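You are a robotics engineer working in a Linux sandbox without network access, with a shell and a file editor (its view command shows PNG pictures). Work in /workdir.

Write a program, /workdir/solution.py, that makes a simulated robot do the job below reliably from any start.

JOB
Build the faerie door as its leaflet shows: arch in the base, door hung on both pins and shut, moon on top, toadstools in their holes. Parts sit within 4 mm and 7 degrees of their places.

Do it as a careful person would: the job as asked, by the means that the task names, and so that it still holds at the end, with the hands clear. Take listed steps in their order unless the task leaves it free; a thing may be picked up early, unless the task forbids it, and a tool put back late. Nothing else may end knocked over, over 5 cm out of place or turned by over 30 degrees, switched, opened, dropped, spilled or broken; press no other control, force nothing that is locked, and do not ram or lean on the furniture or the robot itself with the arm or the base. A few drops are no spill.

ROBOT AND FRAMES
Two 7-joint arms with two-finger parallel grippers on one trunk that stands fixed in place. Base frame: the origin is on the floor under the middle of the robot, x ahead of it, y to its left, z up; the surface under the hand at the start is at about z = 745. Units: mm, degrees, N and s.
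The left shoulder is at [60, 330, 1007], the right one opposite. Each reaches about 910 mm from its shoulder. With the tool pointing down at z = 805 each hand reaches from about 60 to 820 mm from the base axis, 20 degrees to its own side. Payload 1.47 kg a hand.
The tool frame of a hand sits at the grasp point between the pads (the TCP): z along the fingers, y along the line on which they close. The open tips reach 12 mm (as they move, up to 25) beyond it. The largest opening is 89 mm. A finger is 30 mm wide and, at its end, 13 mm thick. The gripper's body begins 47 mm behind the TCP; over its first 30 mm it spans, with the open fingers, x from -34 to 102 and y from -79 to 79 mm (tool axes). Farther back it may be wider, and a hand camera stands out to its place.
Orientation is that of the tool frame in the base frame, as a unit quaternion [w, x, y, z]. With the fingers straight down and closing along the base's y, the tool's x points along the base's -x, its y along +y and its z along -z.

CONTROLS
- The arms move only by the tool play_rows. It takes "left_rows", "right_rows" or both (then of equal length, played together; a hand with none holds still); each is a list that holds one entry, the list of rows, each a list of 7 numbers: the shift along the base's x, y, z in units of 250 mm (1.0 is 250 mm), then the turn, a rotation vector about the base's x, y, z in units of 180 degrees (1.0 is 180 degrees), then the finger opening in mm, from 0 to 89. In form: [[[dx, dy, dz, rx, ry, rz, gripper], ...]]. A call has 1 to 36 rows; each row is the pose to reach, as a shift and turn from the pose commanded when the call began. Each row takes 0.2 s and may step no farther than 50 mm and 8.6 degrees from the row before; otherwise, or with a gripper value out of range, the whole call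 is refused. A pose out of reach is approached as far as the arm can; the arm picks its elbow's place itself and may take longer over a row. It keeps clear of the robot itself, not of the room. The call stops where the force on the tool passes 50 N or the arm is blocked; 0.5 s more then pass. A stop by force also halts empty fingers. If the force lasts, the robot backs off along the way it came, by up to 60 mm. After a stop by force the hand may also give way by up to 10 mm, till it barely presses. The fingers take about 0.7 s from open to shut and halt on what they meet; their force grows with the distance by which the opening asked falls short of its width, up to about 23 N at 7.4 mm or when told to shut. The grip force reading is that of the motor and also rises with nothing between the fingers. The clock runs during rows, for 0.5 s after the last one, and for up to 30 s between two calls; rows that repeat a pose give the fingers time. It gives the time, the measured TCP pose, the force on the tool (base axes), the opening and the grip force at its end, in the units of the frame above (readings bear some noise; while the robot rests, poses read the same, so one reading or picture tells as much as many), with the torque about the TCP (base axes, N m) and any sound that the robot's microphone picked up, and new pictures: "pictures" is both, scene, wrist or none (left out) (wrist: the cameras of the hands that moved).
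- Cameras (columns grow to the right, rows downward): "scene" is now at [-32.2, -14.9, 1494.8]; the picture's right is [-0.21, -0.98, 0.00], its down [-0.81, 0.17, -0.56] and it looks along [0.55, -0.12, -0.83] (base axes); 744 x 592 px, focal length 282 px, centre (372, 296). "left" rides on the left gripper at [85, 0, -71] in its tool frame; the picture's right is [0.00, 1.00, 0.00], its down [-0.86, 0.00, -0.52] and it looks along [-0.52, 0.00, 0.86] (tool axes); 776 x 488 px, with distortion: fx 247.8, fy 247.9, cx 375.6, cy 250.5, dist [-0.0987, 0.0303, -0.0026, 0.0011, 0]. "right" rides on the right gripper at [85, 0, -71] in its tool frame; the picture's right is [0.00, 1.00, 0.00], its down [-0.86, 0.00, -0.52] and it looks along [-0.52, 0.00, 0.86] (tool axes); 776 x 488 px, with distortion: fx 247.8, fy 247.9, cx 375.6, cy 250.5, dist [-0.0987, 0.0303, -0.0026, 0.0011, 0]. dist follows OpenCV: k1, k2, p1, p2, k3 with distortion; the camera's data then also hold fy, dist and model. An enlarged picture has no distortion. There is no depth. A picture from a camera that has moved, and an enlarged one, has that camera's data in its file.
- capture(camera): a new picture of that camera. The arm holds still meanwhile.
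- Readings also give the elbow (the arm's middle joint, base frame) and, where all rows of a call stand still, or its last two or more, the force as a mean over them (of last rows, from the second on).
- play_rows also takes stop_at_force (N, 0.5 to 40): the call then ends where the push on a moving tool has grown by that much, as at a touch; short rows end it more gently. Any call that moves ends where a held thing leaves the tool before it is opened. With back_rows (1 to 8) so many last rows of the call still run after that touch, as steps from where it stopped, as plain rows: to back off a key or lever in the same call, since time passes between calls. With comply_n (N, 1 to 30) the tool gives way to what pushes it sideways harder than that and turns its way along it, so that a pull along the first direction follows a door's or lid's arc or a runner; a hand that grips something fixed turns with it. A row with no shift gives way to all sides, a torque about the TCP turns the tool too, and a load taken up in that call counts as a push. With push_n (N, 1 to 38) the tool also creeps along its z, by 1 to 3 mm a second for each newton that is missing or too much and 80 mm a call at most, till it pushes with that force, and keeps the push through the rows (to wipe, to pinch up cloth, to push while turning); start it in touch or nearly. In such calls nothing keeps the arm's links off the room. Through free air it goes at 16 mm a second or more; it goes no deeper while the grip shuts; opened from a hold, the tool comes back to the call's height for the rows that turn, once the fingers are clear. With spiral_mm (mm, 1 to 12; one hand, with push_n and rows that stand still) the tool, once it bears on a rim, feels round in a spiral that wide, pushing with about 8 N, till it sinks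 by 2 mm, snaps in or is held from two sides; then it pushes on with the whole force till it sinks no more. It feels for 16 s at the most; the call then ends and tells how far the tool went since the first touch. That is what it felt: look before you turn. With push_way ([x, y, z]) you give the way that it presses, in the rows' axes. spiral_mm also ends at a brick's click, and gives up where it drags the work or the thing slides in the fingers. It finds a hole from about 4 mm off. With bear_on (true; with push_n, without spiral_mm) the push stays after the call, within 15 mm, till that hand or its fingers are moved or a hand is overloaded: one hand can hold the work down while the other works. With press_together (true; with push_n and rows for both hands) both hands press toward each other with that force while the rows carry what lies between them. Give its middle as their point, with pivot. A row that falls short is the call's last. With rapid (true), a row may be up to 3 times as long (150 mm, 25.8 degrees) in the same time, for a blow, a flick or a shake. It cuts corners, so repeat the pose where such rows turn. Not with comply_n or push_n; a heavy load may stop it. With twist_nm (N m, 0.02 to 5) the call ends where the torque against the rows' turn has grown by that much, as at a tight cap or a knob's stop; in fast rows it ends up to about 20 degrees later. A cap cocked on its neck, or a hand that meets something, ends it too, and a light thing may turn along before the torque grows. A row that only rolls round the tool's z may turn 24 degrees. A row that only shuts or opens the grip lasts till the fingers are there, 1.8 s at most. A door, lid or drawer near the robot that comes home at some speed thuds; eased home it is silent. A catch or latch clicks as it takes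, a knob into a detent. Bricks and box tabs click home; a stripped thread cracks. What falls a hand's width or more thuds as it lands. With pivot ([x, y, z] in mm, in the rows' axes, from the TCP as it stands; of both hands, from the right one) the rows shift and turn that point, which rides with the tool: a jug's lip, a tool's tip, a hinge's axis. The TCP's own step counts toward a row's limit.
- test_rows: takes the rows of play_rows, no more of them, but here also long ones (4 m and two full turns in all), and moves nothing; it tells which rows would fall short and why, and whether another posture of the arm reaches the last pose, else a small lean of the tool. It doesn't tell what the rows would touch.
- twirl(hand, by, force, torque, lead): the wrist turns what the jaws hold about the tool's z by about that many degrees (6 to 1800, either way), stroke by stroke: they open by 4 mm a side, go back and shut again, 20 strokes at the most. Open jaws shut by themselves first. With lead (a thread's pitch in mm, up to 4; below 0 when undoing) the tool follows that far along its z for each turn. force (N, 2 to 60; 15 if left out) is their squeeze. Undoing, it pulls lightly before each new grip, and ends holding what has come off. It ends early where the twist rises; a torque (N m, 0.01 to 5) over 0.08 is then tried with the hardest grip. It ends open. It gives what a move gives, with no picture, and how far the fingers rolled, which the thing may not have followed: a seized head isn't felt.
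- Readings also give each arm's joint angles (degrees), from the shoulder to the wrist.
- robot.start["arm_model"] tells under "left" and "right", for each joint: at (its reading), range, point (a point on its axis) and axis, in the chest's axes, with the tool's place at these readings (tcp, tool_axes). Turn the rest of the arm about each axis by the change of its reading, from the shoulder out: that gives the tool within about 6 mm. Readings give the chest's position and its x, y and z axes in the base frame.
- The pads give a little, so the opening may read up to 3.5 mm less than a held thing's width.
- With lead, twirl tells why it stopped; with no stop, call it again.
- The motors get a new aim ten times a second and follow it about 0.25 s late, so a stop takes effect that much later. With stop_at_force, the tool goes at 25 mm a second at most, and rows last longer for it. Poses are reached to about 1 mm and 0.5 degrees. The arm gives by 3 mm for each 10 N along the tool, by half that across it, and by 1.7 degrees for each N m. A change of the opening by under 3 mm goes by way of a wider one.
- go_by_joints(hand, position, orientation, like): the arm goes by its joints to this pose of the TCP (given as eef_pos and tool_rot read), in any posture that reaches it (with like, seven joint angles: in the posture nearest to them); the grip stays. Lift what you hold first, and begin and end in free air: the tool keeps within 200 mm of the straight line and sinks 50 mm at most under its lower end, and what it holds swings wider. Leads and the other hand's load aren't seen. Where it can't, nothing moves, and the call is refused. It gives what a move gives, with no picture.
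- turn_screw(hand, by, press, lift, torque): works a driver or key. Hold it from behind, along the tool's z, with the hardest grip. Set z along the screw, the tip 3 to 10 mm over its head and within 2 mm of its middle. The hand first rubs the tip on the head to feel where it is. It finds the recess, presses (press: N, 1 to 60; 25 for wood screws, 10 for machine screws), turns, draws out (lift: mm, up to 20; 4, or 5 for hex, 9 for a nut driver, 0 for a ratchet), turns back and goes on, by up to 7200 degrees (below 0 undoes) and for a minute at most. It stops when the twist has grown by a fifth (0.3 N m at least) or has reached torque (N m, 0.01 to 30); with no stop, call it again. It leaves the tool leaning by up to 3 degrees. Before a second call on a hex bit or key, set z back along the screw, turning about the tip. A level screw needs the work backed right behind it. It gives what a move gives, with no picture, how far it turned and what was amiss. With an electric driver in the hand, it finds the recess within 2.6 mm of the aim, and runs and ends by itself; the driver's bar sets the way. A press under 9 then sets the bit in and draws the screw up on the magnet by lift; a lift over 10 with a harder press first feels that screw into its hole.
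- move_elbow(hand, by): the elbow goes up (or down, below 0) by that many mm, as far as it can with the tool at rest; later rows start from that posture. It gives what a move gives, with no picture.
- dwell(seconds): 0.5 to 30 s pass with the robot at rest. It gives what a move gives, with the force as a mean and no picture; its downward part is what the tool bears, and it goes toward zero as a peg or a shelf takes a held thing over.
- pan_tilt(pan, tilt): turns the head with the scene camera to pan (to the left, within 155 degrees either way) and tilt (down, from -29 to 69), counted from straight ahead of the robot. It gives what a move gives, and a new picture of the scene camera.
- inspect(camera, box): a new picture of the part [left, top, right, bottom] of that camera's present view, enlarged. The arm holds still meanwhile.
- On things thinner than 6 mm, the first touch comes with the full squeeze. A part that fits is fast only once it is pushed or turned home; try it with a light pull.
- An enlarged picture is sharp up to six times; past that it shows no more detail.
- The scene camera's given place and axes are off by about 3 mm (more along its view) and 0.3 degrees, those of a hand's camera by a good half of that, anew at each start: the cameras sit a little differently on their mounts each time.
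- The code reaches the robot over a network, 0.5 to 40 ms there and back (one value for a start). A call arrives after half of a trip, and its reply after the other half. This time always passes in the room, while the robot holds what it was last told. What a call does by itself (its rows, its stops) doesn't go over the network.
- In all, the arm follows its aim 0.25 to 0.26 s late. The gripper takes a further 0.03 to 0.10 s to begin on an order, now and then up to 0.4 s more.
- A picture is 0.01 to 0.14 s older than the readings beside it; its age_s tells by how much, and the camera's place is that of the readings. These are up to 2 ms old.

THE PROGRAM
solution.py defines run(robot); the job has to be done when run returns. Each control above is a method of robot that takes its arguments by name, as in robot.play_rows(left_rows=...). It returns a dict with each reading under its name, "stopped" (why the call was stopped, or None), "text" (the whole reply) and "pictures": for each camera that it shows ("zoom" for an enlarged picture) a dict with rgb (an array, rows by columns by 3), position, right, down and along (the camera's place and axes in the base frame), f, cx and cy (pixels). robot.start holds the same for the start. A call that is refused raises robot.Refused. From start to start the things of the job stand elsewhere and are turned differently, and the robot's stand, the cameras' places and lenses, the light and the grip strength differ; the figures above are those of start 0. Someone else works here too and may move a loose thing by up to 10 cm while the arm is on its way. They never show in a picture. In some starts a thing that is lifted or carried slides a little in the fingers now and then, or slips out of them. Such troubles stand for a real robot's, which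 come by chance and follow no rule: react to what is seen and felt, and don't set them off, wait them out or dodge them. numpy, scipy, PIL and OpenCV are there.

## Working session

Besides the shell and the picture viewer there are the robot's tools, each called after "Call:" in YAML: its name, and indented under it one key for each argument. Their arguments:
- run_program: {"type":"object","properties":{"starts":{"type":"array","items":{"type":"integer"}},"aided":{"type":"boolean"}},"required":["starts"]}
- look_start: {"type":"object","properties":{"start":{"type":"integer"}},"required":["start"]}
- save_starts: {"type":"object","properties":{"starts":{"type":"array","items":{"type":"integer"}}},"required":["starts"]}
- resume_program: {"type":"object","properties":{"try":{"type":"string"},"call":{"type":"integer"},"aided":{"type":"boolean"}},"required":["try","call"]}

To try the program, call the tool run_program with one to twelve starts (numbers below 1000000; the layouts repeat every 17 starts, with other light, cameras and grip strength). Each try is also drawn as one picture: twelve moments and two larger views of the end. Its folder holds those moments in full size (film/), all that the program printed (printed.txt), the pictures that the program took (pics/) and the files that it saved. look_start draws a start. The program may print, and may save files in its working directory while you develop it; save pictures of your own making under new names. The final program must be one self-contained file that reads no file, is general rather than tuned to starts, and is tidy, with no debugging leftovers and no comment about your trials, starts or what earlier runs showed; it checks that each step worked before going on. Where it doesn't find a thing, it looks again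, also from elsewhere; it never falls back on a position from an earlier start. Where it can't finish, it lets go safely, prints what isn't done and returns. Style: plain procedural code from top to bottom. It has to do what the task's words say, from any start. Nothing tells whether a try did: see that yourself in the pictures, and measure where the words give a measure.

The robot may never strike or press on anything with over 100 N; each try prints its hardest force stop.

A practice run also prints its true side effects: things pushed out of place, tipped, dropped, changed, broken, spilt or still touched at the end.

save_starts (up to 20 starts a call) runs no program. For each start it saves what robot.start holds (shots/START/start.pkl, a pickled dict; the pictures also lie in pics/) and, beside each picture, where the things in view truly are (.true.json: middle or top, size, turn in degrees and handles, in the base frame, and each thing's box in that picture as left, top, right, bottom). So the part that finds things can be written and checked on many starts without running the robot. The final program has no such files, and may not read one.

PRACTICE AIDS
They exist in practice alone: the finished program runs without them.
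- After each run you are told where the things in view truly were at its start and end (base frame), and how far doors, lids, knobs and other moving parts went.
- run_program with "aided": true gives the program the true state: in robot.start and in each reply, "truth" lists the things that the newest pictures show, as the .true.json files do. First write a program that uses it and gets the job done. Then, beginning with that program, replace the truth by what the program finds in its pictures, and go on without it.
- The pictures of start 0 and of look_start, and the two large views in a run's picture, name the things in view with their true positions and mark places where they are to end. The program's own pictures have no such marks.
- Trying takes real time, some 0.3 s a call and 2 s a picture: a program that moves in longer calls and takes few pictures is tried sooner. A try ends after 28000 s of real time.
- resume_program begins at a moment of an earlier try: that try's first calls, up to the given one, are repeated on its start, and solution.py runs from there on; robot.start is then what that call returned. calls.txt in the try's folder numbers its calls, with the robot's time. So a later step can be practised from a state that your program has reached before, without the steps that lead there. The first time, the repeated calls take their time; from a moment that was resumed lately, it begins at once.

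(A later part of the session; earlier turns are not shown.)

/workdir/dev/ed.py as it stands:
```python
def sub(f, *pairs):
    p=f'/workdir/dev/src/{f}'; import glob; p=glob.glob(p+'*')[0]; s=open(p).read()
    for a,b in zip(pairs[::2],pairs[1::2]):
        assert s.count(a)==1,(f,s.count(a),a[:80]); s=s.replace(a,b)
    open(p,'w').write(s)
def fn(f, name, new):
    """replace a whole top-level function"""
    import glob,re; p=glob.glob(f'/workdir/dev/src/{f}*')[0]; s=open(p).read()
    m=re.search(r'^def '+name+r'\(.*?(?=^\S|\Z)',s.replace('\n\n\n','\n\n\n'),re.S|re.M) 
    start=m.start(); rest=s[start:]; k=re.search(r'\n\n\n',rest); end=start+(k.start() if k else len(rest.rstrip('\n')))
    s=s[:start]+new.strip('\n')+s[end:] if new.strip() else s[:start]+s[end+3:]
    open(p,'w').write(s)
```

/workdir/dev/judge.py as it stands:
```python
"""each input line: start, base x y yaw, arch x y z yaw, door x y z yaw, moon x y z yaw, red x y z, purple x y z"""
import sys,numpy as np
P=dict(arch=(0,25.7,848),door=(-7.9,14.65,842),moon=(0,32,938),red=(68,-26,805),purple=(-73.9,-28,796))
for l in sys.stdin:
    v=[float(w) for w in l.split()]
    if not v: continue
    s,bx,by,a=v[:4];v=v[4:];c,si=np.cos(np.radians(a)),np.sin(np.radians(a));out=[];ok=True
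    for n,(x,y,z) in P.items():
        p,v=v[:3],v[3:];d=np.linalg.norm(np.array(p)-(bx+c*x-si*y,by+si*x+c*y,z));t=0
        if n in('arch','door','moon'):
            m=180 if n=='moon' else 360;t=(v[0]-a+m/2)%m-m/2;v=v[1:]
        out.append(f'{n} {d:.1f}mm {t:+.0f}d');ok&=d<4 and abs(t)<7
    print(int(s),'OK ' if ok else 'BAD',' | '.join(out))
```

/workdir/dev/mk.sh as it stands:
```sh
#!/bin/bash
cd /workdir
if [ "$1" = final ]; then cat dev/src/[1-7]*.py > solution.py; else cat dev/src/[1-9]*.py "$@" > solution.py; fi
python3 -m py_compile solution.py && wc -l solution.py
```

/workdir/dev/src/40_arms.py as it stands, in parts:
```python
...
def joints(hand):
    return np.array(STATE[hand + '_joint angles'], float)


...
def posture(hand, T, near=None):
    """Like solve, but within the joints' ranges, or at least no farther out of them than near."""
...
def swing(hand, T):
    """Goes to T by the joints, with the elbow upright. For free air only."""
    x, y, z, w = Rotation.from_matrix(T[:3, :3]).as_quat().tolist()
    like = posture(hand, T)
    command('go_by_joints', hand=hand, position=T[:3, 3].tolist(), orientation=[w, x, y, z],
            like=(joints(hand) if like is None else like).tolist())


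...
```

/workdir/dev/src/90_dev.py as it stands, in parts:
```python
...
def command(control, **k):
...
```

Call:
run_program:
  starts: [271,272,273,274,275,276,277,278,279,280,281,282]

```text
start 271: the program ran to its end; ended at 553 s after 243 calls; force stops 0; side effects: none; picture: runs/066_start271/film.png
truly, at the start (base frame, mm): mossy base middle [511.0, -66.0, 768.0], turned -172.0 degrees; stone arch middle [478.0, 102.0, 835.0], turned -90.0 degrees; teal faerie door middle [370.0, 111.0, 810.0], turned -90.0 degrees; gold moon topper middle [345.0, -332.0, 763.0], turned -19.0 degrees; red toadstool middle [302.0, -32.0, 792.0], turned 170.0 degrees; purple toadstool middle [236.0, -282.0, 774.0], turned 96.0 degrees; faerie door project board middle [414.0, -27.0, 755.0], turned -90.0 degrees; purple t-shirt middle [431.0, -538.0, 783.0]; laundry tray middle [427.0, -530.0, 772.0], turned -90.0 degrees; folded green t-shirt middle [407.0, 405.0, 776.0], turned -89.0 degrees; folded green t-shirt middle [417.0, 410.0, 755.0], turned -91.0 degrees; door leaflet middle [745.0, 173.0, 878.0], turned -90.0 degrees
truly, at the end (base frame, mm): mossy base middle [511.0, -66.0, 768.0], turned -172.0 degrees; stone arch middle [514.0, -90.0, 848.0], turned -172.0 degrees; teal faerie door middle [520.0, -79.0, 842.0], turned -171.0 degrees; gold moon topper middle [514.0, -96.0, 938.0], turned 9.0 degrees; red toadstool middle [438.0, -49.0, 805.0], turned 170.0 degrees; purple toadstool middle [580.0, -27.0, 796.0], turned 99.0 degrees; folded green t-shirt middle [407.0, 405.0, 776.0], turned -89.0 degrees; folded green t-shirt middle [417.0, 410.0, 755.0], turned -91.0 degrees; purple t-shirt middle [431.0, -538.0, 783.0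]
The faerie door is built.
calls 243 pics 98 clock 552.9 real 480

start 272: the program ran to its end; ended at 1137 s after 486 calls; force stops 0; side effects: none; picture: runs/066_start272/film.png
truly, at the start (base frame, mm): mossy base middle [449.0, -344.0, 768.0], turned -12.0 degrees; stone arch middle [502.0, -11.0, 835.0], turned -98.0 degrees; teal faerie door middle [396.0, 12.0, 810.0], turned -98.0 degrees; gold moon topper middle [492.0, -106.0, 772.0], turned -176.0 degrees; red toadstool middle [359.0, -208.0, 792.0], turned 141.0 degrees; purple toadstool middle [344.0, -21.0, 783.0], turned -62.0 degrees; faerie door project board middle [420.0, -131.0, 755.0], turned -98.0 degrees; purple t-shirt middle [431.0, -588.0, 783.0]; laundry tray middle [427.0, -580.0, 772.0], turned -90.0 degrees; door leaflet middle [715.0, 87.0, 878.0], turned -90.0 degrees; folded green t-shirt middle [407.0, 355.0, 776.0], turned -89.0 degrees; folded green t-shirt middle [417.0, 359.0, 755.0], turned -91.0 degrees
truly, at the end (base frame, mm): mossy base middle [448.0, -345.0, 768.0], turned -12.0 degrees; stone arch middle [453.0, -320.0, 848.0], turned -12.0 degrees; teal faerie door middle [443.0, -329.0, 842.0], turned -12.0 degrees; gold moon topper middle [455.0, -314.0, 938.0], turned 167.0 degrees; red toadstool middle [510.0, -385.0, 805.0], turned -7.0 degrees; purple toadstool middle [371.0, -357.0, 796.0], turned -56.0 degrees; folded green t-shirt middle [407.0, 355.0, 776.0], turned -89.0 degrees; folded green t-shirt middle [417.0, 359.0, 755.0], turned -91.0 degrees; half moon middle [372.0, 553.0, 751.0], turned -65.0 degrees
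moon: the moon left the fingers
moon: the red left the fingers
red: there is no clear path for the red
go_by_joints was refused: it found no way there; nothing moved
The faerie door is built.
calls 486 pics 191 clock 1136.9 real 927

start 273: the program ran to its end; ended at 673 s after 297 calls; force stops 0; side effects: none; picture: runs/066_start273/film.png
truly, at the start (base frame, mm): mossy base middle [437.0, -92.0, 768.0], turned -81.0 degrees; stone arch middle [490.0, 109.0, 835.0], turned -90.0 degrees; teal faerie door middle [382.0, 118.0, 810.0], turned -90.0 degrees; gold moon topper middle [247.0, -91.0, 763.0], turned 95.0 degrees; red toadstool middle [327.0, 129.0, 792.0], turned -171.0 degrees; purple toadstool middle [435.0, -266.0, 774.0], turned -134.0 degrees; door leaflet middle [727.0, 261.0, 878.0], turned -84.0 degrees; folded green t-shirt middle [407.0, 455.0, 776.0], turned -89.0 degrees; faerie door project board middle [426.0, -20.0, 755.0], turned -90.0 degrees; folded green t-shirt middle [417.0, 460.0, 755.0], turned -91.0 degrees; purple t-shirt middle [431.0, -488.0, 783.0]; laundry tray middle [427.0, -480.0, 772.0], turned -90.0 degrees
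truly, at the end (base frame, mm): mossy base middle [437.0, -92.0, 768.0], turned -81.0 degrees; stone arch middle [461.0, -88.0, 848.0], turned -81.0 degrees; teal faerie door middle [450.0, -82.0, 842.0], turned -80.0 degrees; gold moon topper middle [468.0, -87.0, 938.0], turned 99.0 degrees; red toadstool middle [422.0, -164.0, 805.0], turned -171.0 degrees; purple toadstool middle [396.0, -24.0, 796.0], turned -66.0 degrees; folded green t-shirt middle [407.0, 455.0, 776.0], turned -89.0 degrees; folded green t-shirt middle [417.0, 460.0, 755.0], turned -91.0 degrees; purple t-shirt middle [431.0, -488.0, 783.0]; laundry tray middle [427.0, -480.0, 772.0], turned -90.0 degrees
purple: the purple is not where it was
The faerie door is built.
calls 297 pics 128 clock 672.6 real 587

start 274: the program ran to its end; ended at 532 s after 265 calls; force stops 0; side effects: none; picture: runs/066_start274/film.png
truly, at the start (base frame, mm): mossy base middle [494.0, -282.0, 768.0], turned -96.0 degrees; stone arch middle [539.0, -56.0, 835.0], turned -96.0 degrees; teal faerie door middle [432.0, -36.0, 810.0], turned -96.0 degrees; gold moon topper middle [594.0, -32.0, 772.0], turned 75.0 degrees; red toadstool middle [315.0, -289.0, 792.0], turned 171.0 degrees; purple toadstool middle [614.0, -152.0, 774.0], turned -153.0 degrees; faerie door project board middle [461.0, -178.0, 755.0], turned -96.0 degrees; purple t-shirt middle [481.0, -638.0, 783.0]; door leaflet middle [786.0, 27.0, 878.0], turned -93.0 degrees; laundry tray middle [477.0, -630.0, 772.0], turned -90.0 degrees; folded green t-shirt middle [457.0, 305.0, 776.0], turned -89.0 degrees; folded green t-shirt middle [467.0, 309.0, 755.0], turned -91.0 degrees
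truly, at the end (base frame, mm): mossy base middle [494.0, -282.0, 768.0], turned -96.0 degrees; stone arch middle [518.0, -285.0, 848.0], turned -97.0 degrees; teal faerie door middle [509.0, -276.0, 842.0], turned -96.0 degrees; gold moon topper middle [525.0, -285.0, 938.0], turned 84.0 degrees; red toadstool middle [460.0, -347.0, 805.0], turned 179.0 degrees; purple toadstool middle [474.0, -207.0, 796.0], turned -145.0 degrees; folded green t-shirt middle [457.0, 305.0, 776.0], turned -89.0 degrees; folded green t-shirt middle [467.0, 309.0, 755.0], turned -91.0 degrees; half moon middle [422.0, 503.0, 751.0], turned -65.0 degrees; sign letter a middle [337.0, 497.0, 751.0], turned -70.0 degrees
The faerie door is built.
calls 265 pics 109 clock 532.1 real 496

start 275: the program ran to its end; ended at 501 s after 232 calls; force stops 0; side effects: none; picture: runs/066_start275/film.png
truly, at the start (base frame, mm): mossy base middle [504.0, -144.0, 768.0], turned 127.0 degrees; stone arch middle [486.0, 98.0, 835.0], turned -90.0 degrees; teal faerie door middle [378.0, 105.0, 810.0], turned -90.0 degrees; gold moon topper middle [235.0, -71.0, 763.0], turned 49.0 degrees; red toadstool middle [326.0, -48.0, 792.0], turned 18.0 degrees; purple toadstool middle [311.0, 36.0, 783.0], turned 171.0 degrees; purple t-shirt middle [431.0, -538.0, 783.0]; laundry tray middle [427.0, -530.0, 772.0], turned -90.0 degrees; faerie door project board middle [424.0, -32.0, 755.0], turned -90.0 degrees; folded green t-shirt middle [407.0, 405.0, 776.0], turned -89.0 degrees; door leaflet middle [737.0, 160.0, 878.0], turned -90.0 degrees; folded green t-shirt middle [417.0, 410.0, 755.0], turned -91.0 degrees
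truly, at the end (base frame, mm): mossy base middle [504.0, -144.0, 768.0], turned 127.0 degrees; stone arch middle [483.0, -158.0, 848.0], turned 127.0 degrees; teal faerie door middle [496.0, -158.0, 842.0], turned 127.0 degrees; gold moon topper middle [478.0, -162.0, 938.0], turned 127.0 degrees; red toadstool middle [485.0, -74.0, 805.0], turned 20.0 degrees; purple toadstool middle [570.0, -186.0, 796.0], turned 173.0 degrees; folded green t-shirt middle [407.0, 405.0, 776.0], turned -89.0 degrees; folded green t-shirt middle [417.0, 410.0, 755.0], turned -91.0 degrees; purple t-shirt middle [431.0, -538.0, 783.0]
The faerie door is built.
calls 232 pics 96 clock 500.9 real 448

start 276: the program ran to its end; ended at 514 s after 231 calls; force stops 0; side effects: none; picture: runs/066_start276/film.png
truly, at the start (base frame, mm): mossy base middle [560.0, -49.0, 768.0], turned -9.0 degrees; stone arch middle [531.0, 184.0, 835.0], turned -90.0 degrees; teal faerie door middle [423.0, 192.0, 810.0], turned -90.0 degrees; gold moon topper middle [463.0, 115.0, 772.0], turned -39.0 degrees; red toadstool middle [462.0, -211.0, 783.0], turned -55.0 degrees; purple toadstool middle [292.0, -29.0, 774.0], turned -140.0 degrees; faerie door project board middle [468.0, 54.0, 755.0], turned -90.0 degrees; purple t-shirt middle [481.0, -438.0, 783.0]; laundry tray middle [477.0, -430.0, 772.0], turned -90.0 degrees; door leaflet middle [762.0, 295.0, 878.0], turned -92.0 degrees
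truly, at the end (base frame, mm): mossy base middle [560.0, -49.0, 768.0], turned -9.0 degrees; stone arch middle [564.0, -25.0, 848.0], turned -9.0 degrees; teal faerie door middle [555.0, -34.0, 842.0], turned -8.0 degrees; gold moon topper middle [566.0, -18.0, 938.0], turned -9.0 degrees; red toadstool middle [624.0, -86.0, 805.0], turned -56.0 degrees; purple toadstool middle [483.0, -66.0, 796.0], turned -137.0 degrees; folded green t-shirt middle [457.0, 505.0, 776.0], turned -89.0 degrees; purple t-shirt middle [481.0, -438.0, 783.0]; folded green t-shirt middle [467.0, 510.0, 755.0], turned -91.0 degrees; laundry tray middle [477.0, -430.0, 772.0], turned -90.0 degrees
The faerie door is built.
calls 231 pics 98 clock 514.1 real 457

start 277: the program ran to its end; ended at 539 s after 250 calls; force stops 0; side effects: none; picture: runs/066_start277/film.png
truly, at the start (base frame, mm): mossy base middle [509.0, -199.0, 768.0], turned -44.0 degrees; stone arch middle [489.0, 83.0, 835.0], turned -90.0 degrees; teal faerie door middle [380.0, 91.0, 810.0], turned -90.0 degrees; gold moon topper middle [338.0, -303.0, 752.0], turned -138.0 degrees; red toadstool middle [261.0, 58.0, 783.0], turned -77.0 degrees; purple toadstool middle [442.0, -33.0, 783.0], turned -170.0 degrees; faerie door project board middle [424.0, -47.0, 755.0], turned -90.0 degrees; door leaflet middle [693.0, 227.0, 878.0], turned -88.0 degrees; folded green t-shirt middle [407.0, 405.0, 776.0], turned -89.0 degrees; folded green t-shirt middle [417.0, 410.0, 755.0], turned -91.0 degrees; purple t-shirt middle [431.0, -538.0, 783.0]; laundry tray middle [427.0, -530.0, 772.0], turned -90.0 degrees
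truly, at the end (base frame, mm): mossy base middle [509.0, -199.0, 768.0], turned -44.0 degrees; stone arch middle [527.0, -182.0, 848.0], turned -45.0 degrees; teal faerie door middle [514.0, -184.0, 842.0], turned -44.0 degrees; gold moon topper middle [532.0, -177.0, 938.0], turned -45.0 degrees; red toadstool middle [539.0, -266.0, 805.0], turned -76.0 degrees; purple toadstool middle [436.0, -168.0, 796.0], turned -170.0 degrees; folded green t-shirt middle [407.0, 405.0, 776.0], turned -89.0 degrees; folded green t-shirt middle [417.0, 410.0, 755.0], turned -91.0 degrees; purple t-shirt middle [431.0, -538.0, 783.0]
The faerie door is built.
calls 250 pics 109 clock 539.1 real 480

start 278: the program ran to its end; ended at 706 s after 332 calls; force stops 0; side effects: none; picture: runs/066_start278/film.png
truly, at the start (base frame, mm): mossy base middle [626.0, -206.0, 768.0], turned -68.0 degrees; stone arch middle [580.0, 40.0, 835.0], turned -90.0 degrees; teal faerie door middle [472.0, 48.0, 810.0], turned -90.0 degrees; gold moon topper middle [341.0, -272.0, 760.0], turned -156.0 degrees; red toadstool middle [379.0, -313.0, 766.0], turned -175.0 degrees; purple toadstool middle [338.0, -204.0, 774.0], turned 13.0 degrees; faerie door project board middle [517.0, -90.0, 755.0], turned -90.0 degrees; folded green t-shirt middle [507.0, 356.0, 776.0], turned -89.0 degrees
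truly, at the end (base frame, mm): mossy base middle [626.0, -206.0, 768.0], turned -68.0 degrees; stone arch middle [649.0, -196.0, 848.0], turned -68.0 degrees; teal faerie door middle [636.0, -193.0, 842.0], turned -67.0 degrees; gold moon topper middle [655.0, -194.0, 938.0], turned -69.0 degrees; red toadstool middle [627.0, -280.0, 805.0], turned 167.0 degrees; purple toadstool middle [572.0, -148.0, 796.0], turned 12.0 degrees; folded green t-shirt middle [507.0, 356.0, 776.0], turned -89.0 degrees; folded green t-shirt middle [517.0, 360.0, 755.0], turned -91.0 degrees; sign letter a middle [387.0, 547.0, 751.0], turned -70.0 degrees
The faerie door is built.
calls 332 pics 138 clock 705.9 real 619

start 279: the program ran to its end; ended at 537 s after 255 calls; force stops 0; side effects: none; picture: runs/066_start279/film.png
truly, at the start (base frame, mm): mossy base middle [614.0, -78.0, 768.0], turned 91.0 degrees; stone arch middle [580.0, 140.0, 835.0], turned -90.0 degrees; teal faerie door middle [472.0, 148.0, 810.0], turned -90.0 degrees; gold moon topper middle [346.0, 112.0, 763.0], turned -75.0 degrees; red toadstool middle [479.0, 57.0, 792.0], turned 71.0 degrees; purple toadstool middle [378.0, -123.0, 783.0], turned -103.0 degrees; folded green t-shirt middle [507.0, 456.0, 776.0], turned -89.0 degrees; folded green t-shirt middle [517.0, 460.0, 755.0], turned -91.0 degrees; faerie door project board middle [517.0, 10.0, 755.0], turned -90.0 degrees; door leaflet middle [822.0, 100.0, 878.0], turned -91.0 degrees
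truly, at the end (base frame, mm): mossy base middle [614.0, -78.0, 768.0], turned 91.0 degrees; stone arch middle [589.0, -78.0, 848.0], turned 91.0 degrees; teal faerie door middle [600.0, -85.0, 842.0], turned 92.0 degrees; gold moon topper middle [583.0, -77.0, 938.0], turned -89.0 degrees; red toadstool middle [639.0, -8.0, 805.0], turned 73.0 degrees; purple toadstool middle [645.0, -151.0, 796.0], turned -102.0 degrees; folded green t-shirt middle [507.0, 456.0, 776.0], turned -89.0 degrees; folded green t-shirt middle [517.0, 460.0, 755.0], turned -91.0 degrees; purple t-shirt middle [531.0, -488.0, 783.0]
The faerie door is built.
calls 255 pics 103 clock 537.0 real 465

start 280: the program ran to its end; ended at 539 s after 245 calls; force stops 0; side effects: none; picture: runs/066_start280/film.png
truly, at the start (base frame, mm): mossy base middle [490.0, -262.0, 768.0], turned -97.0 degrees; stone arch middle [521.0, 8.0, 835.0], turned -90.0 degrees; teal faerie door middle [413.0, 15.0, 810.0], turned -90.0 degrees; gold moon topper middle [633.0, -165.0, 763.0], turned 58.0 degrees; red toadstool middle [638.0, -81.0, 783.0], turned 9.0 degrees; purple toadstool middle [373.0, -399.0, 774.0], turned -138.0 degrees; door leaflet middle [786.0, 111.0, 878.0], turned -91.0 degrees; faerie door project board middle [459.0, -123.0, 755.0], turned -90.0 degrees; folded green t-shirt middle [457.0, 305.0, 776.0], turned -89.0 degrees; folded green t-shirt middle [467.0, 310.0, 755.0], turned -91.0 degrees
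truly, at the end (base frame, mm): mossy base middle [490.0, -262.0, 768.0], turned -97.0 degrees; stone arch middle [514.0, -265.0, 848.0], turned -97.0 degrees; teal faerie door middle [505.0, -256.0, 842.0], turned -97.0 degrees; gold moon topper middle [521.0, -266.0, 938.0], turned 82.0 degrees; red toadstool middle [455.0, -326.0, 805.0], turned 8.0 degrees; purple toadstool middle [471.0, -185.0, 796.0], turned -133.0 degrees; folded green t-shirt middle [457.0, 305.0, 776.0], turned -89.0 degrees; folded green t-shirt middle [467.0, 310.0, 755.0], turned -91.0 degrees; half moon middle [422.0, 503.0, 751.0], turned -65.0 degrees; sign letter a middle [337.0, 497.0, 751.0], turned -70.0 degrees
The faerie door is built.
calls 245 pics 109 clock 538.4 real 503

start 281: the program ran to its end; ended at 556 s after 256 calls; force stops 0; side effects: none; picture: runs/066_start281/film.png
truly, at the start (base frame, mm): mossy base middle [633.0, -77.0, 768.0], turned -22.0 degrees; stone arch middle [582.0, 199.0, 835.0], turned -90.0 degrees; teal faerie door middle [473.0, 207.0, 810.0], turned -90.0 degrees; gold moon topper middle [343.0, 49.0, 763.0], turned 48.0 degrees; red toadstool middle [444.0, 106.0, 792.0], turned 72.0 degrees; purple toadstool middle [353.0, -148.0, 774.0], turned -32.0 degrees; faerie door project board middle [519.0, 69.0, 755.0], turned -90.0 degrees; purple t-shirt middle [531.0, -438.0, 783.0]; laundry tray middle [527.0, -430.0, 772.0], turned -90.0 degrees
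truly, at the end (base frame, mm): mossy base middle [633.0, -77.0, 768.0], turned -22.0 degrees; stone arch middle [642.0, -54.0, 848.0], turned -22.0 degrees; teal faerie door middle [631.0, -61.0, 842.0], turned -21.0 degrees; gold moon topper middle [645.0, -47.0, 938.0], turned -21.0 degrees; red toadstool middle [687.0, -127.0, 805.0], turned 76.0 degrees; purple toadstool middle [554.0, -77.0, 796.0], turned -28.0 degrees; folded green t-shirt middle [507.0, 505.0, 776.0], turned -89.0 degrees; purple t-shirt middle [531.0, -438.0, 783.0]; folded green t-shirt middle [517.0, 509.0, 755.0], turned -91.0 degrees
The faerie door is built.
calls 256 pics 105 clock 556.1 real 491

start 282: the program ran to its end; ended at 534 s after 244 calls; force stops 0; side effects: none; picture: runs/066_start282/film.png
truly, at the start (base frame, mm): mossy base middle [571.0, -259.0, 768.0], turned -26.0 degrees; stone arch middle [530.0, 40.0, 835.0], turned -90.0 degrees; teal faerie door middle [422.0, 48.0, 810.0], turned -90.0 degrees; gold moon topper middle [442.0, -49.0, 772.0], turned 76.0 degrees; red toadstool middle [307.0, -134.0, 783.0], turned -164.0 degrees; purple toadstool middle [391.0, -312.0, 783.0], turned -21.0 degrees; faerie door project board middle [467.0, -90.0, 755.0], turned -90.0 degrees; purple t-shirt middle [481.0, -588.0, 783.0]; door leaflet middle [779.0, 113.0, 878.0], turned -95.0 degrees; laundry tray middle [477.0, -580.0, 772.0], turned -90.0 degrees
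truly, at the end (base frame, mm): mossy base middle [571.0, -259.0, 768.0], turned -26.0 degrees; stone arch middle [582.0, -237.0, 848.0], turned -26.0 degrees; teal faerie door middle [570.0, -243.0, 842.0], turned -25.0 degrees; gold moon topper middle [585.0, -231.0, 938.0], turned 154.0 degrees; red toadstool middle [621.0, -313.0, 805.0], turned -165.0 degrees; purple toadstool middle [493.0, -253.0, 796.0], turned -23.0 degrees; folded green t-shirt middle [457.0, 355.0, 776.0], turned -89.0 degrees; folded green t-shirt middle [467.0, 360.0, 755.0], turned -91.0 degrees; half moon middle [422.0, 553.0, 751.0], turned -65.0 degrees; sign letter a middle [337.0, 547.0, 751.0], turned -70.0 degrees
The faerie door is built.
calls 244 pics 104 clock 534.4 real 467
```

```bash
cd /workdir; python3 dev/judge.py <<'E' | cut -c1-100
271 511 -66 -172 514 -90 848 -172 520 -79 842 -171 514 -96 938 9 438 -49 805 580 -27 796
272 448 -345 -12 453 -320 848 -12 443 -329 842 -12 455 -314 938 167 510 -385 805 371 -357 796
273 437 -92 -81 461 -88 848 -81 450 -82 842 -80 468 -87 938 99 422 -164 805 396 -24 796
274 494 -282 -96 518 -285 848 -97 509 -276 842 -96 525 -285 938 84 460 -347 805 474 -207 796
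275 504 -144 127 483 -158 848 127 496 -158 842 127 478 -162 938 127 485 -74 805 570 -186 796
276 560 -49 -9 564 -25 848 -9 555 -34 842 -8 566 -18 938 -9 624 -86 805 483 -66 796
277 509 -199 -44 527 -182 848 -45 514 -184 842 -44 532 -177 938 -45 539 -266 805 436 -168 796
278 626 -206 -68 649 -196 848 -68 636 -193 842 -67 655 -194 938 -69 627 -280 805 572 -148 796
279 614 -78 91 589 -78 848 91 600 -85 842 92 583 -77 938 -89 639 -8 805 645 -151 796
280 490 -262 -97 514 -265 848 -97 505 -256 842 -97 521 -266 938 82 455 -326 805 471 -185 796
281 633 -77 -22 642 -54 848 -22 631 -61 842 -21 645 -47 938 -21 687 -127 805 554 -77 796
282 571 -259 -26 582 -237 848 -26 570 -243 842 -25 585 -231 938 154 621 -313 805 493 -253 796
E
grep -n 'refused' -B14 -A22 runs/066_start272/log.txt | cut -c1-200 | grep -v 'measure\|plan_move'
```

```text
271 OK  arch 1.6mm +0d | door 1.0mm +1d | moon 2.2mm +1d | red 2.2mm +0d | purple 1.0mm +0d
272 OK  arch 0.4mm +0d | door 0.3mm +0d | moon 0.5mm -1d | red 1.0mm +0d | purple 1.1mm +0d
273 OK  arch 1.4mm +0d | door 0.3mm +1d | moon 0.6mm +0d | red 0.8mm +0d | purple 1.9mm +0d
274 OK  arch 1.6mm -1d | door 0.5mm +0d | moon 0.9mm +0d | red 1.0mm +0d | purple 1.4mm +0d
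275 OK  arch 1.5mm +0d | door 1.5mm +0d | moon 1.3mm +0d | red 1.2mm +0d | purple 0.9mm +0d
276 OK  arch 1.4mm +0d | door 0.9mm +1d | moon 1.2mm +0d | red 1.1mm +0d | purple 1.0mm +0d
277 OK  arch 1.5mm -1d | door 1.1mm +0d | moon 1.3mm -1d | red 1.4mm +0d | purple 0.4mm +0d
278 OK  arch 0.9mm +0d | door 0.7mm +1d | moon 0.7mm -1d | red 1.3mm +0d | purple 0.4mm +0d
279 OK  arch 0.8mm +0d | door 1.3mm +1d | moon 1.8mm +0d | red 1.6mm +0d | purple 1.8mm +0d
280 OK  arch 1.5mm +0d | door 0.5mm +0d | moon 0.8mm -1d | red 1.0mm +0d | purple 0.3mm +0d
281 OK  arch 1.0mm +0d | door 0.6mm +1d | moon 0.3mm +1d | red 0.8mm +0d | purple 1.7mm +0d
282 OK  arch 1.1mm +0d | door 0.7mm +1d | moon 0.8mm +0d | red 0.9mm +0d | purple 1.4mm +0d
651-369  720s     route <514.8,-177.5,804.9 yaw172.7 z(0.637,-0.082,-0.77)> <316.7,-217.4,856.7 yaw151.8 z(-0.419,0.221,-0.88)> None 0.3s
652-369  720s     route <514.8,-177.5,804.9 yaw172.7 z(0.637,-0.082,-0.77)> <316.7,-217.4,856.7 yaw151.8 z(-0.419,0.221,-0.88)> None 0.2s
653-369  720s     route <514.8,-177.5,804.9 yaw172.7 z(0.637,-0.082,-0.77)> <316.7,-217.4,856.7 yaw151.8 z(-0.419,0.221,-0.88)> None 0.2s
654-369  721s     route <514.8,-177.5,804.9 yaw172.7 z(0.637,-0.082,-0.77)> <315.8,-218.7,856.7 yaw131.8 z(-0.318,0.351,-0.88)> None 0.4s
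655-369  721s     route <514.8,-177.5,804.9 yaw172.7 z(0.637,-0.082,-0.77)> <315.8,-218.7,856.7 yaw131.8 z(-0.318,0.351,-0.88)> None 0.2s
656-369  721s     route <514.8,-177.5,804.9 yaw172.7 z(0.637,-0.082,-0.77)> <315.8,-218.7,856.7 yaw131.8 z(-0.318,0.351,-0.88)> None 0.2s
657-369  722s     route <514.8,-177.5,804.9 yaw172.7 z(0.637,-0.082,-0.77)> <314.6,-219.6,856.7 yaw111.8 z(-0.179,0.439,-0.88)> None 0.4s
658-369  722s     route <514.8,-177.5,804.9 yaw172.7 z(0.637,-0.082,-0.77)> <314.6,-219.6,856.7 yaw111.8 z(-0.179,0.439,-0.88)> None 0.2s
659-369  722s     route <514.8,-177.5,804.9 yaw172.7 z(0.637,-0.082,-0.77)> <314.6,-219.6,856.7 yaw111.8 z(-0.179,0.439,-0.88)> None 0.2s
660-370  730s     play r 17 <495.7,-175.0,1087.9 yaw172.7 z(0.637,-0.082,-0.77)> e [-0.4 -3.6 -0.4] 0.1 F [ 0.9  0.5 -0.4] w 45.9 q [ 150   42 -133  138   22   37 -167]   
661-374  743s     play r 103 <495.3,-178.6,780.3 yaw172.7 z(0.635,-0.082,-0.77)> e [0.3 1.1 8.8] 0.1 F [ 0.1  0.1 -0.4] w 45.9 q [  87   32  -55  154   12  -22 -141] 4 ose now lies on the row's line, 
662-374  743s     let_go right 
663-375  744s      play r 6 <495.6,-177.5,789.1 yaw172.6 z(0.636,-0.080,-0.77)> e [0. 0. 0.] 0.0 F [-1.3 -0.6 -0.2] w 59.2 q [  87   32  -55  154   12  -22 -141]   
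664-376  745s      play r 10 <462.0,-173.3,829.7 yaw172.6 z(0.636,-0.080,-0.77)> e [ 0.  -0.2 -1.2] 0.4 F [ 0.5  0.7 -0.8] w 59.2 q [ 115   27  -76  160   20  -14 -147]   
665:376  745s     !! put_down go_by_joints was refused: it found no way there; nothing moved
666-376  745s   locate red 
667-376  745s    route <462.0,-173.5,828.5 yaw173.1 z(0.635,-0.085,-0.77)> <497.3,-146.8,917.4 yaw90.0 z(-0.000,-0.259,-0.97)> None 0.2s
668-376  745s    route <462.0,-173.5,828.5 yaw173.1 z(0.635,-0.085,-0.77)> <481.7,-151.5,917.4 yaw120.0 z(0.129,-0.224,-0.97)> None 0.2s
669-376  745s    route <462.0,-173.5,828.5 yaw173.1 z(0.635,-0.085,-0.77)> <466.9,-179.2,917.4 yaw180.0 z(0.259,0.000,-0.97)> None 0.1s
670-376  746s    route <462.0,-173.5,828.5 yaw173.1 z(0.635,-0.085,-0.77)> <499.6,-182.5,920.9 yaw120.0 z(0.000,0.000,-1.00)> None 0.2s
671-376  746s    route <462.0,-173.5,828.5 yaw173.1 z(0.635,-0.085,-0.77)> <466.9,-179.2,917.4 yaw180.0 z(0.259,0.000,-0.97)> None 0.1s
672-376  746s    route <462.0,-173.5,828.5 yaw173.1 z(0.635,-0.085,-0.77)> <497.3,-146.8,917.4 yaw90.0 z(-0.000,-0.259,-0.97)> None 0.2s
673-376  746s    route <462.0,-173.5,828.5 yaw173.1 z(0.635,-0.085,-0.77)> <470.6,-163.4,917.4 yaw150.0 z(0.224,-0.129,-0.97)> None 0.2s
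674-376  746s    route <462.0,-173.5,828.5 yaw173.1 z(0.635,-0.085,-0.77)> <481.7,-151.5,917.4 yaw120.0 z(0.129,-0.224,-0.97)> None 0.2s
675-377  749s    play r 16 <442.9,-171.0,1091.5 yaw173.1 z(0.635,-0.085,-0.77)> e [-0.6 -1.4  1.2] 0.0 F [-0.1  0.3  0.3] w 59.2 q [ 160   51 -138  143   21   42 -164]   
676-380  755s    play l 19 <498.5,-145.7,918.3 yaw90.0 z(-0.000,-0.259,-0.97)> e [ 0.4 -0.7 -0.5] 0.2 F [-0.8  1.3  0.3] w 88.6 q [ 36  30  10  89   7  52 131]   
677-382  759s    play l 31 <495.2,-176.7,922.2 yaw-30.0 z(0.000,0.000,-1.00)> e [-0.8  0.5  0.2] 0.5 F [0.3 0.3 0.6] w 88.6 q [ 36  46  24  61 -17  76  27]   
680-383  759s   locate -> True
681-384  761s    play l 11 <461.9,-138.1,1092.4 yaw-30.4 z(-0.003,-0.003,-1.00)> e [ 0.8  0.8 -0.7] 0.3 F [0.2 0.2 0.1] w 88.6 q [ 38  37  24  47 -14  98  25]   
682-387  765s    play r 26 <346.4,-511.7,1018.2 yaw-150.0 z(0.224,0.129,-0.97)> e [ 0.5 -1.   0.3] 0.4 F [-1.2  0.2  0.6] w 88.3 q [ -4 -38 -30 140  -6  66 122]   
683-389  769s    play r 32 <474.9,-544.7,1018.2 yaw-60.0 z(-0.129,0.224,-0.97)> e [-0.  1.  0.] 0.2 F [-0.5  0.   0.1] w 88.3 q [ 14  13 -50  96  16  90  21]   
684-390  770s    search_flat tray -> [<427.1,-579.7,743.9 yaw-89.9 z(0.000,-0.000,1.00)>,0.44] (0.2s)
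686-390  773s     route <496.4,-179.0,807.3 yaw-10.6 z(0.538,-0.100,-0.84)> <511.0,-386.8,870.8 yaw-81.3 z(-0.097,0.635,-0.77)> 62 1.5s
```

```bash
cd /workdir; cp -r dev/src dev/src_bak_066; cat > /tmp/e.py <<'E'
exec(open('/workdir/dev/ed.py').read())
fn('40','swing','''def swing(hand, T):
    """Goes to T by the joints, with the elbow upright; if no way is found, it asks once more. For free air only."""
    x, y, z, w = Rotation.from_matrix(T[:3, :3]).as_quat().tolist()
    like = posture(hand, T)
    aim = dict(position=T[:3, 3].tolist(), orientation=[w, x, y, z],
               like=(joints(hand) if like is None else like).tolist())
    try:
        command('go_by_joints', hand=hand, **aim)
    except Setback:
        command('go_by_joints', hand=hand, **aim)
''')
E
python3 /tmp/e.py; diff -r dev/src dev/src_bak_066; dev/mk.sh; awk 'length>120' dev/src/[1-7]*
```

```text
diff -r dev/src/40_arms.py dev/src_bak_066/40_arms.py
301c301
<     """Goes to T by the joints, with the elbow upright; if no way is found, it asks once more. For free air only."""
---
>     """Goes to T by the joints, with the elbow upright. For free air only."""
304,309c304,305
<     aim = dict(position=T[:3, 3].tolist(), orientation=[w, x, y, z],
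<                like=(joints(hand) if like is None else like).tolist())
<     try:
<         command('go_by_joints', hand=hand, **aim)
<     except Setback:
<         command('go_by_joints', hand=hand, **aim)
---
>     command('go_by_joints', hand=hand, position=T[:3, 3].tolist(), orientation=[w, x, y, z],
>             like=(joints(hand) if like is None else like).tolist())
2257 solution.py
```

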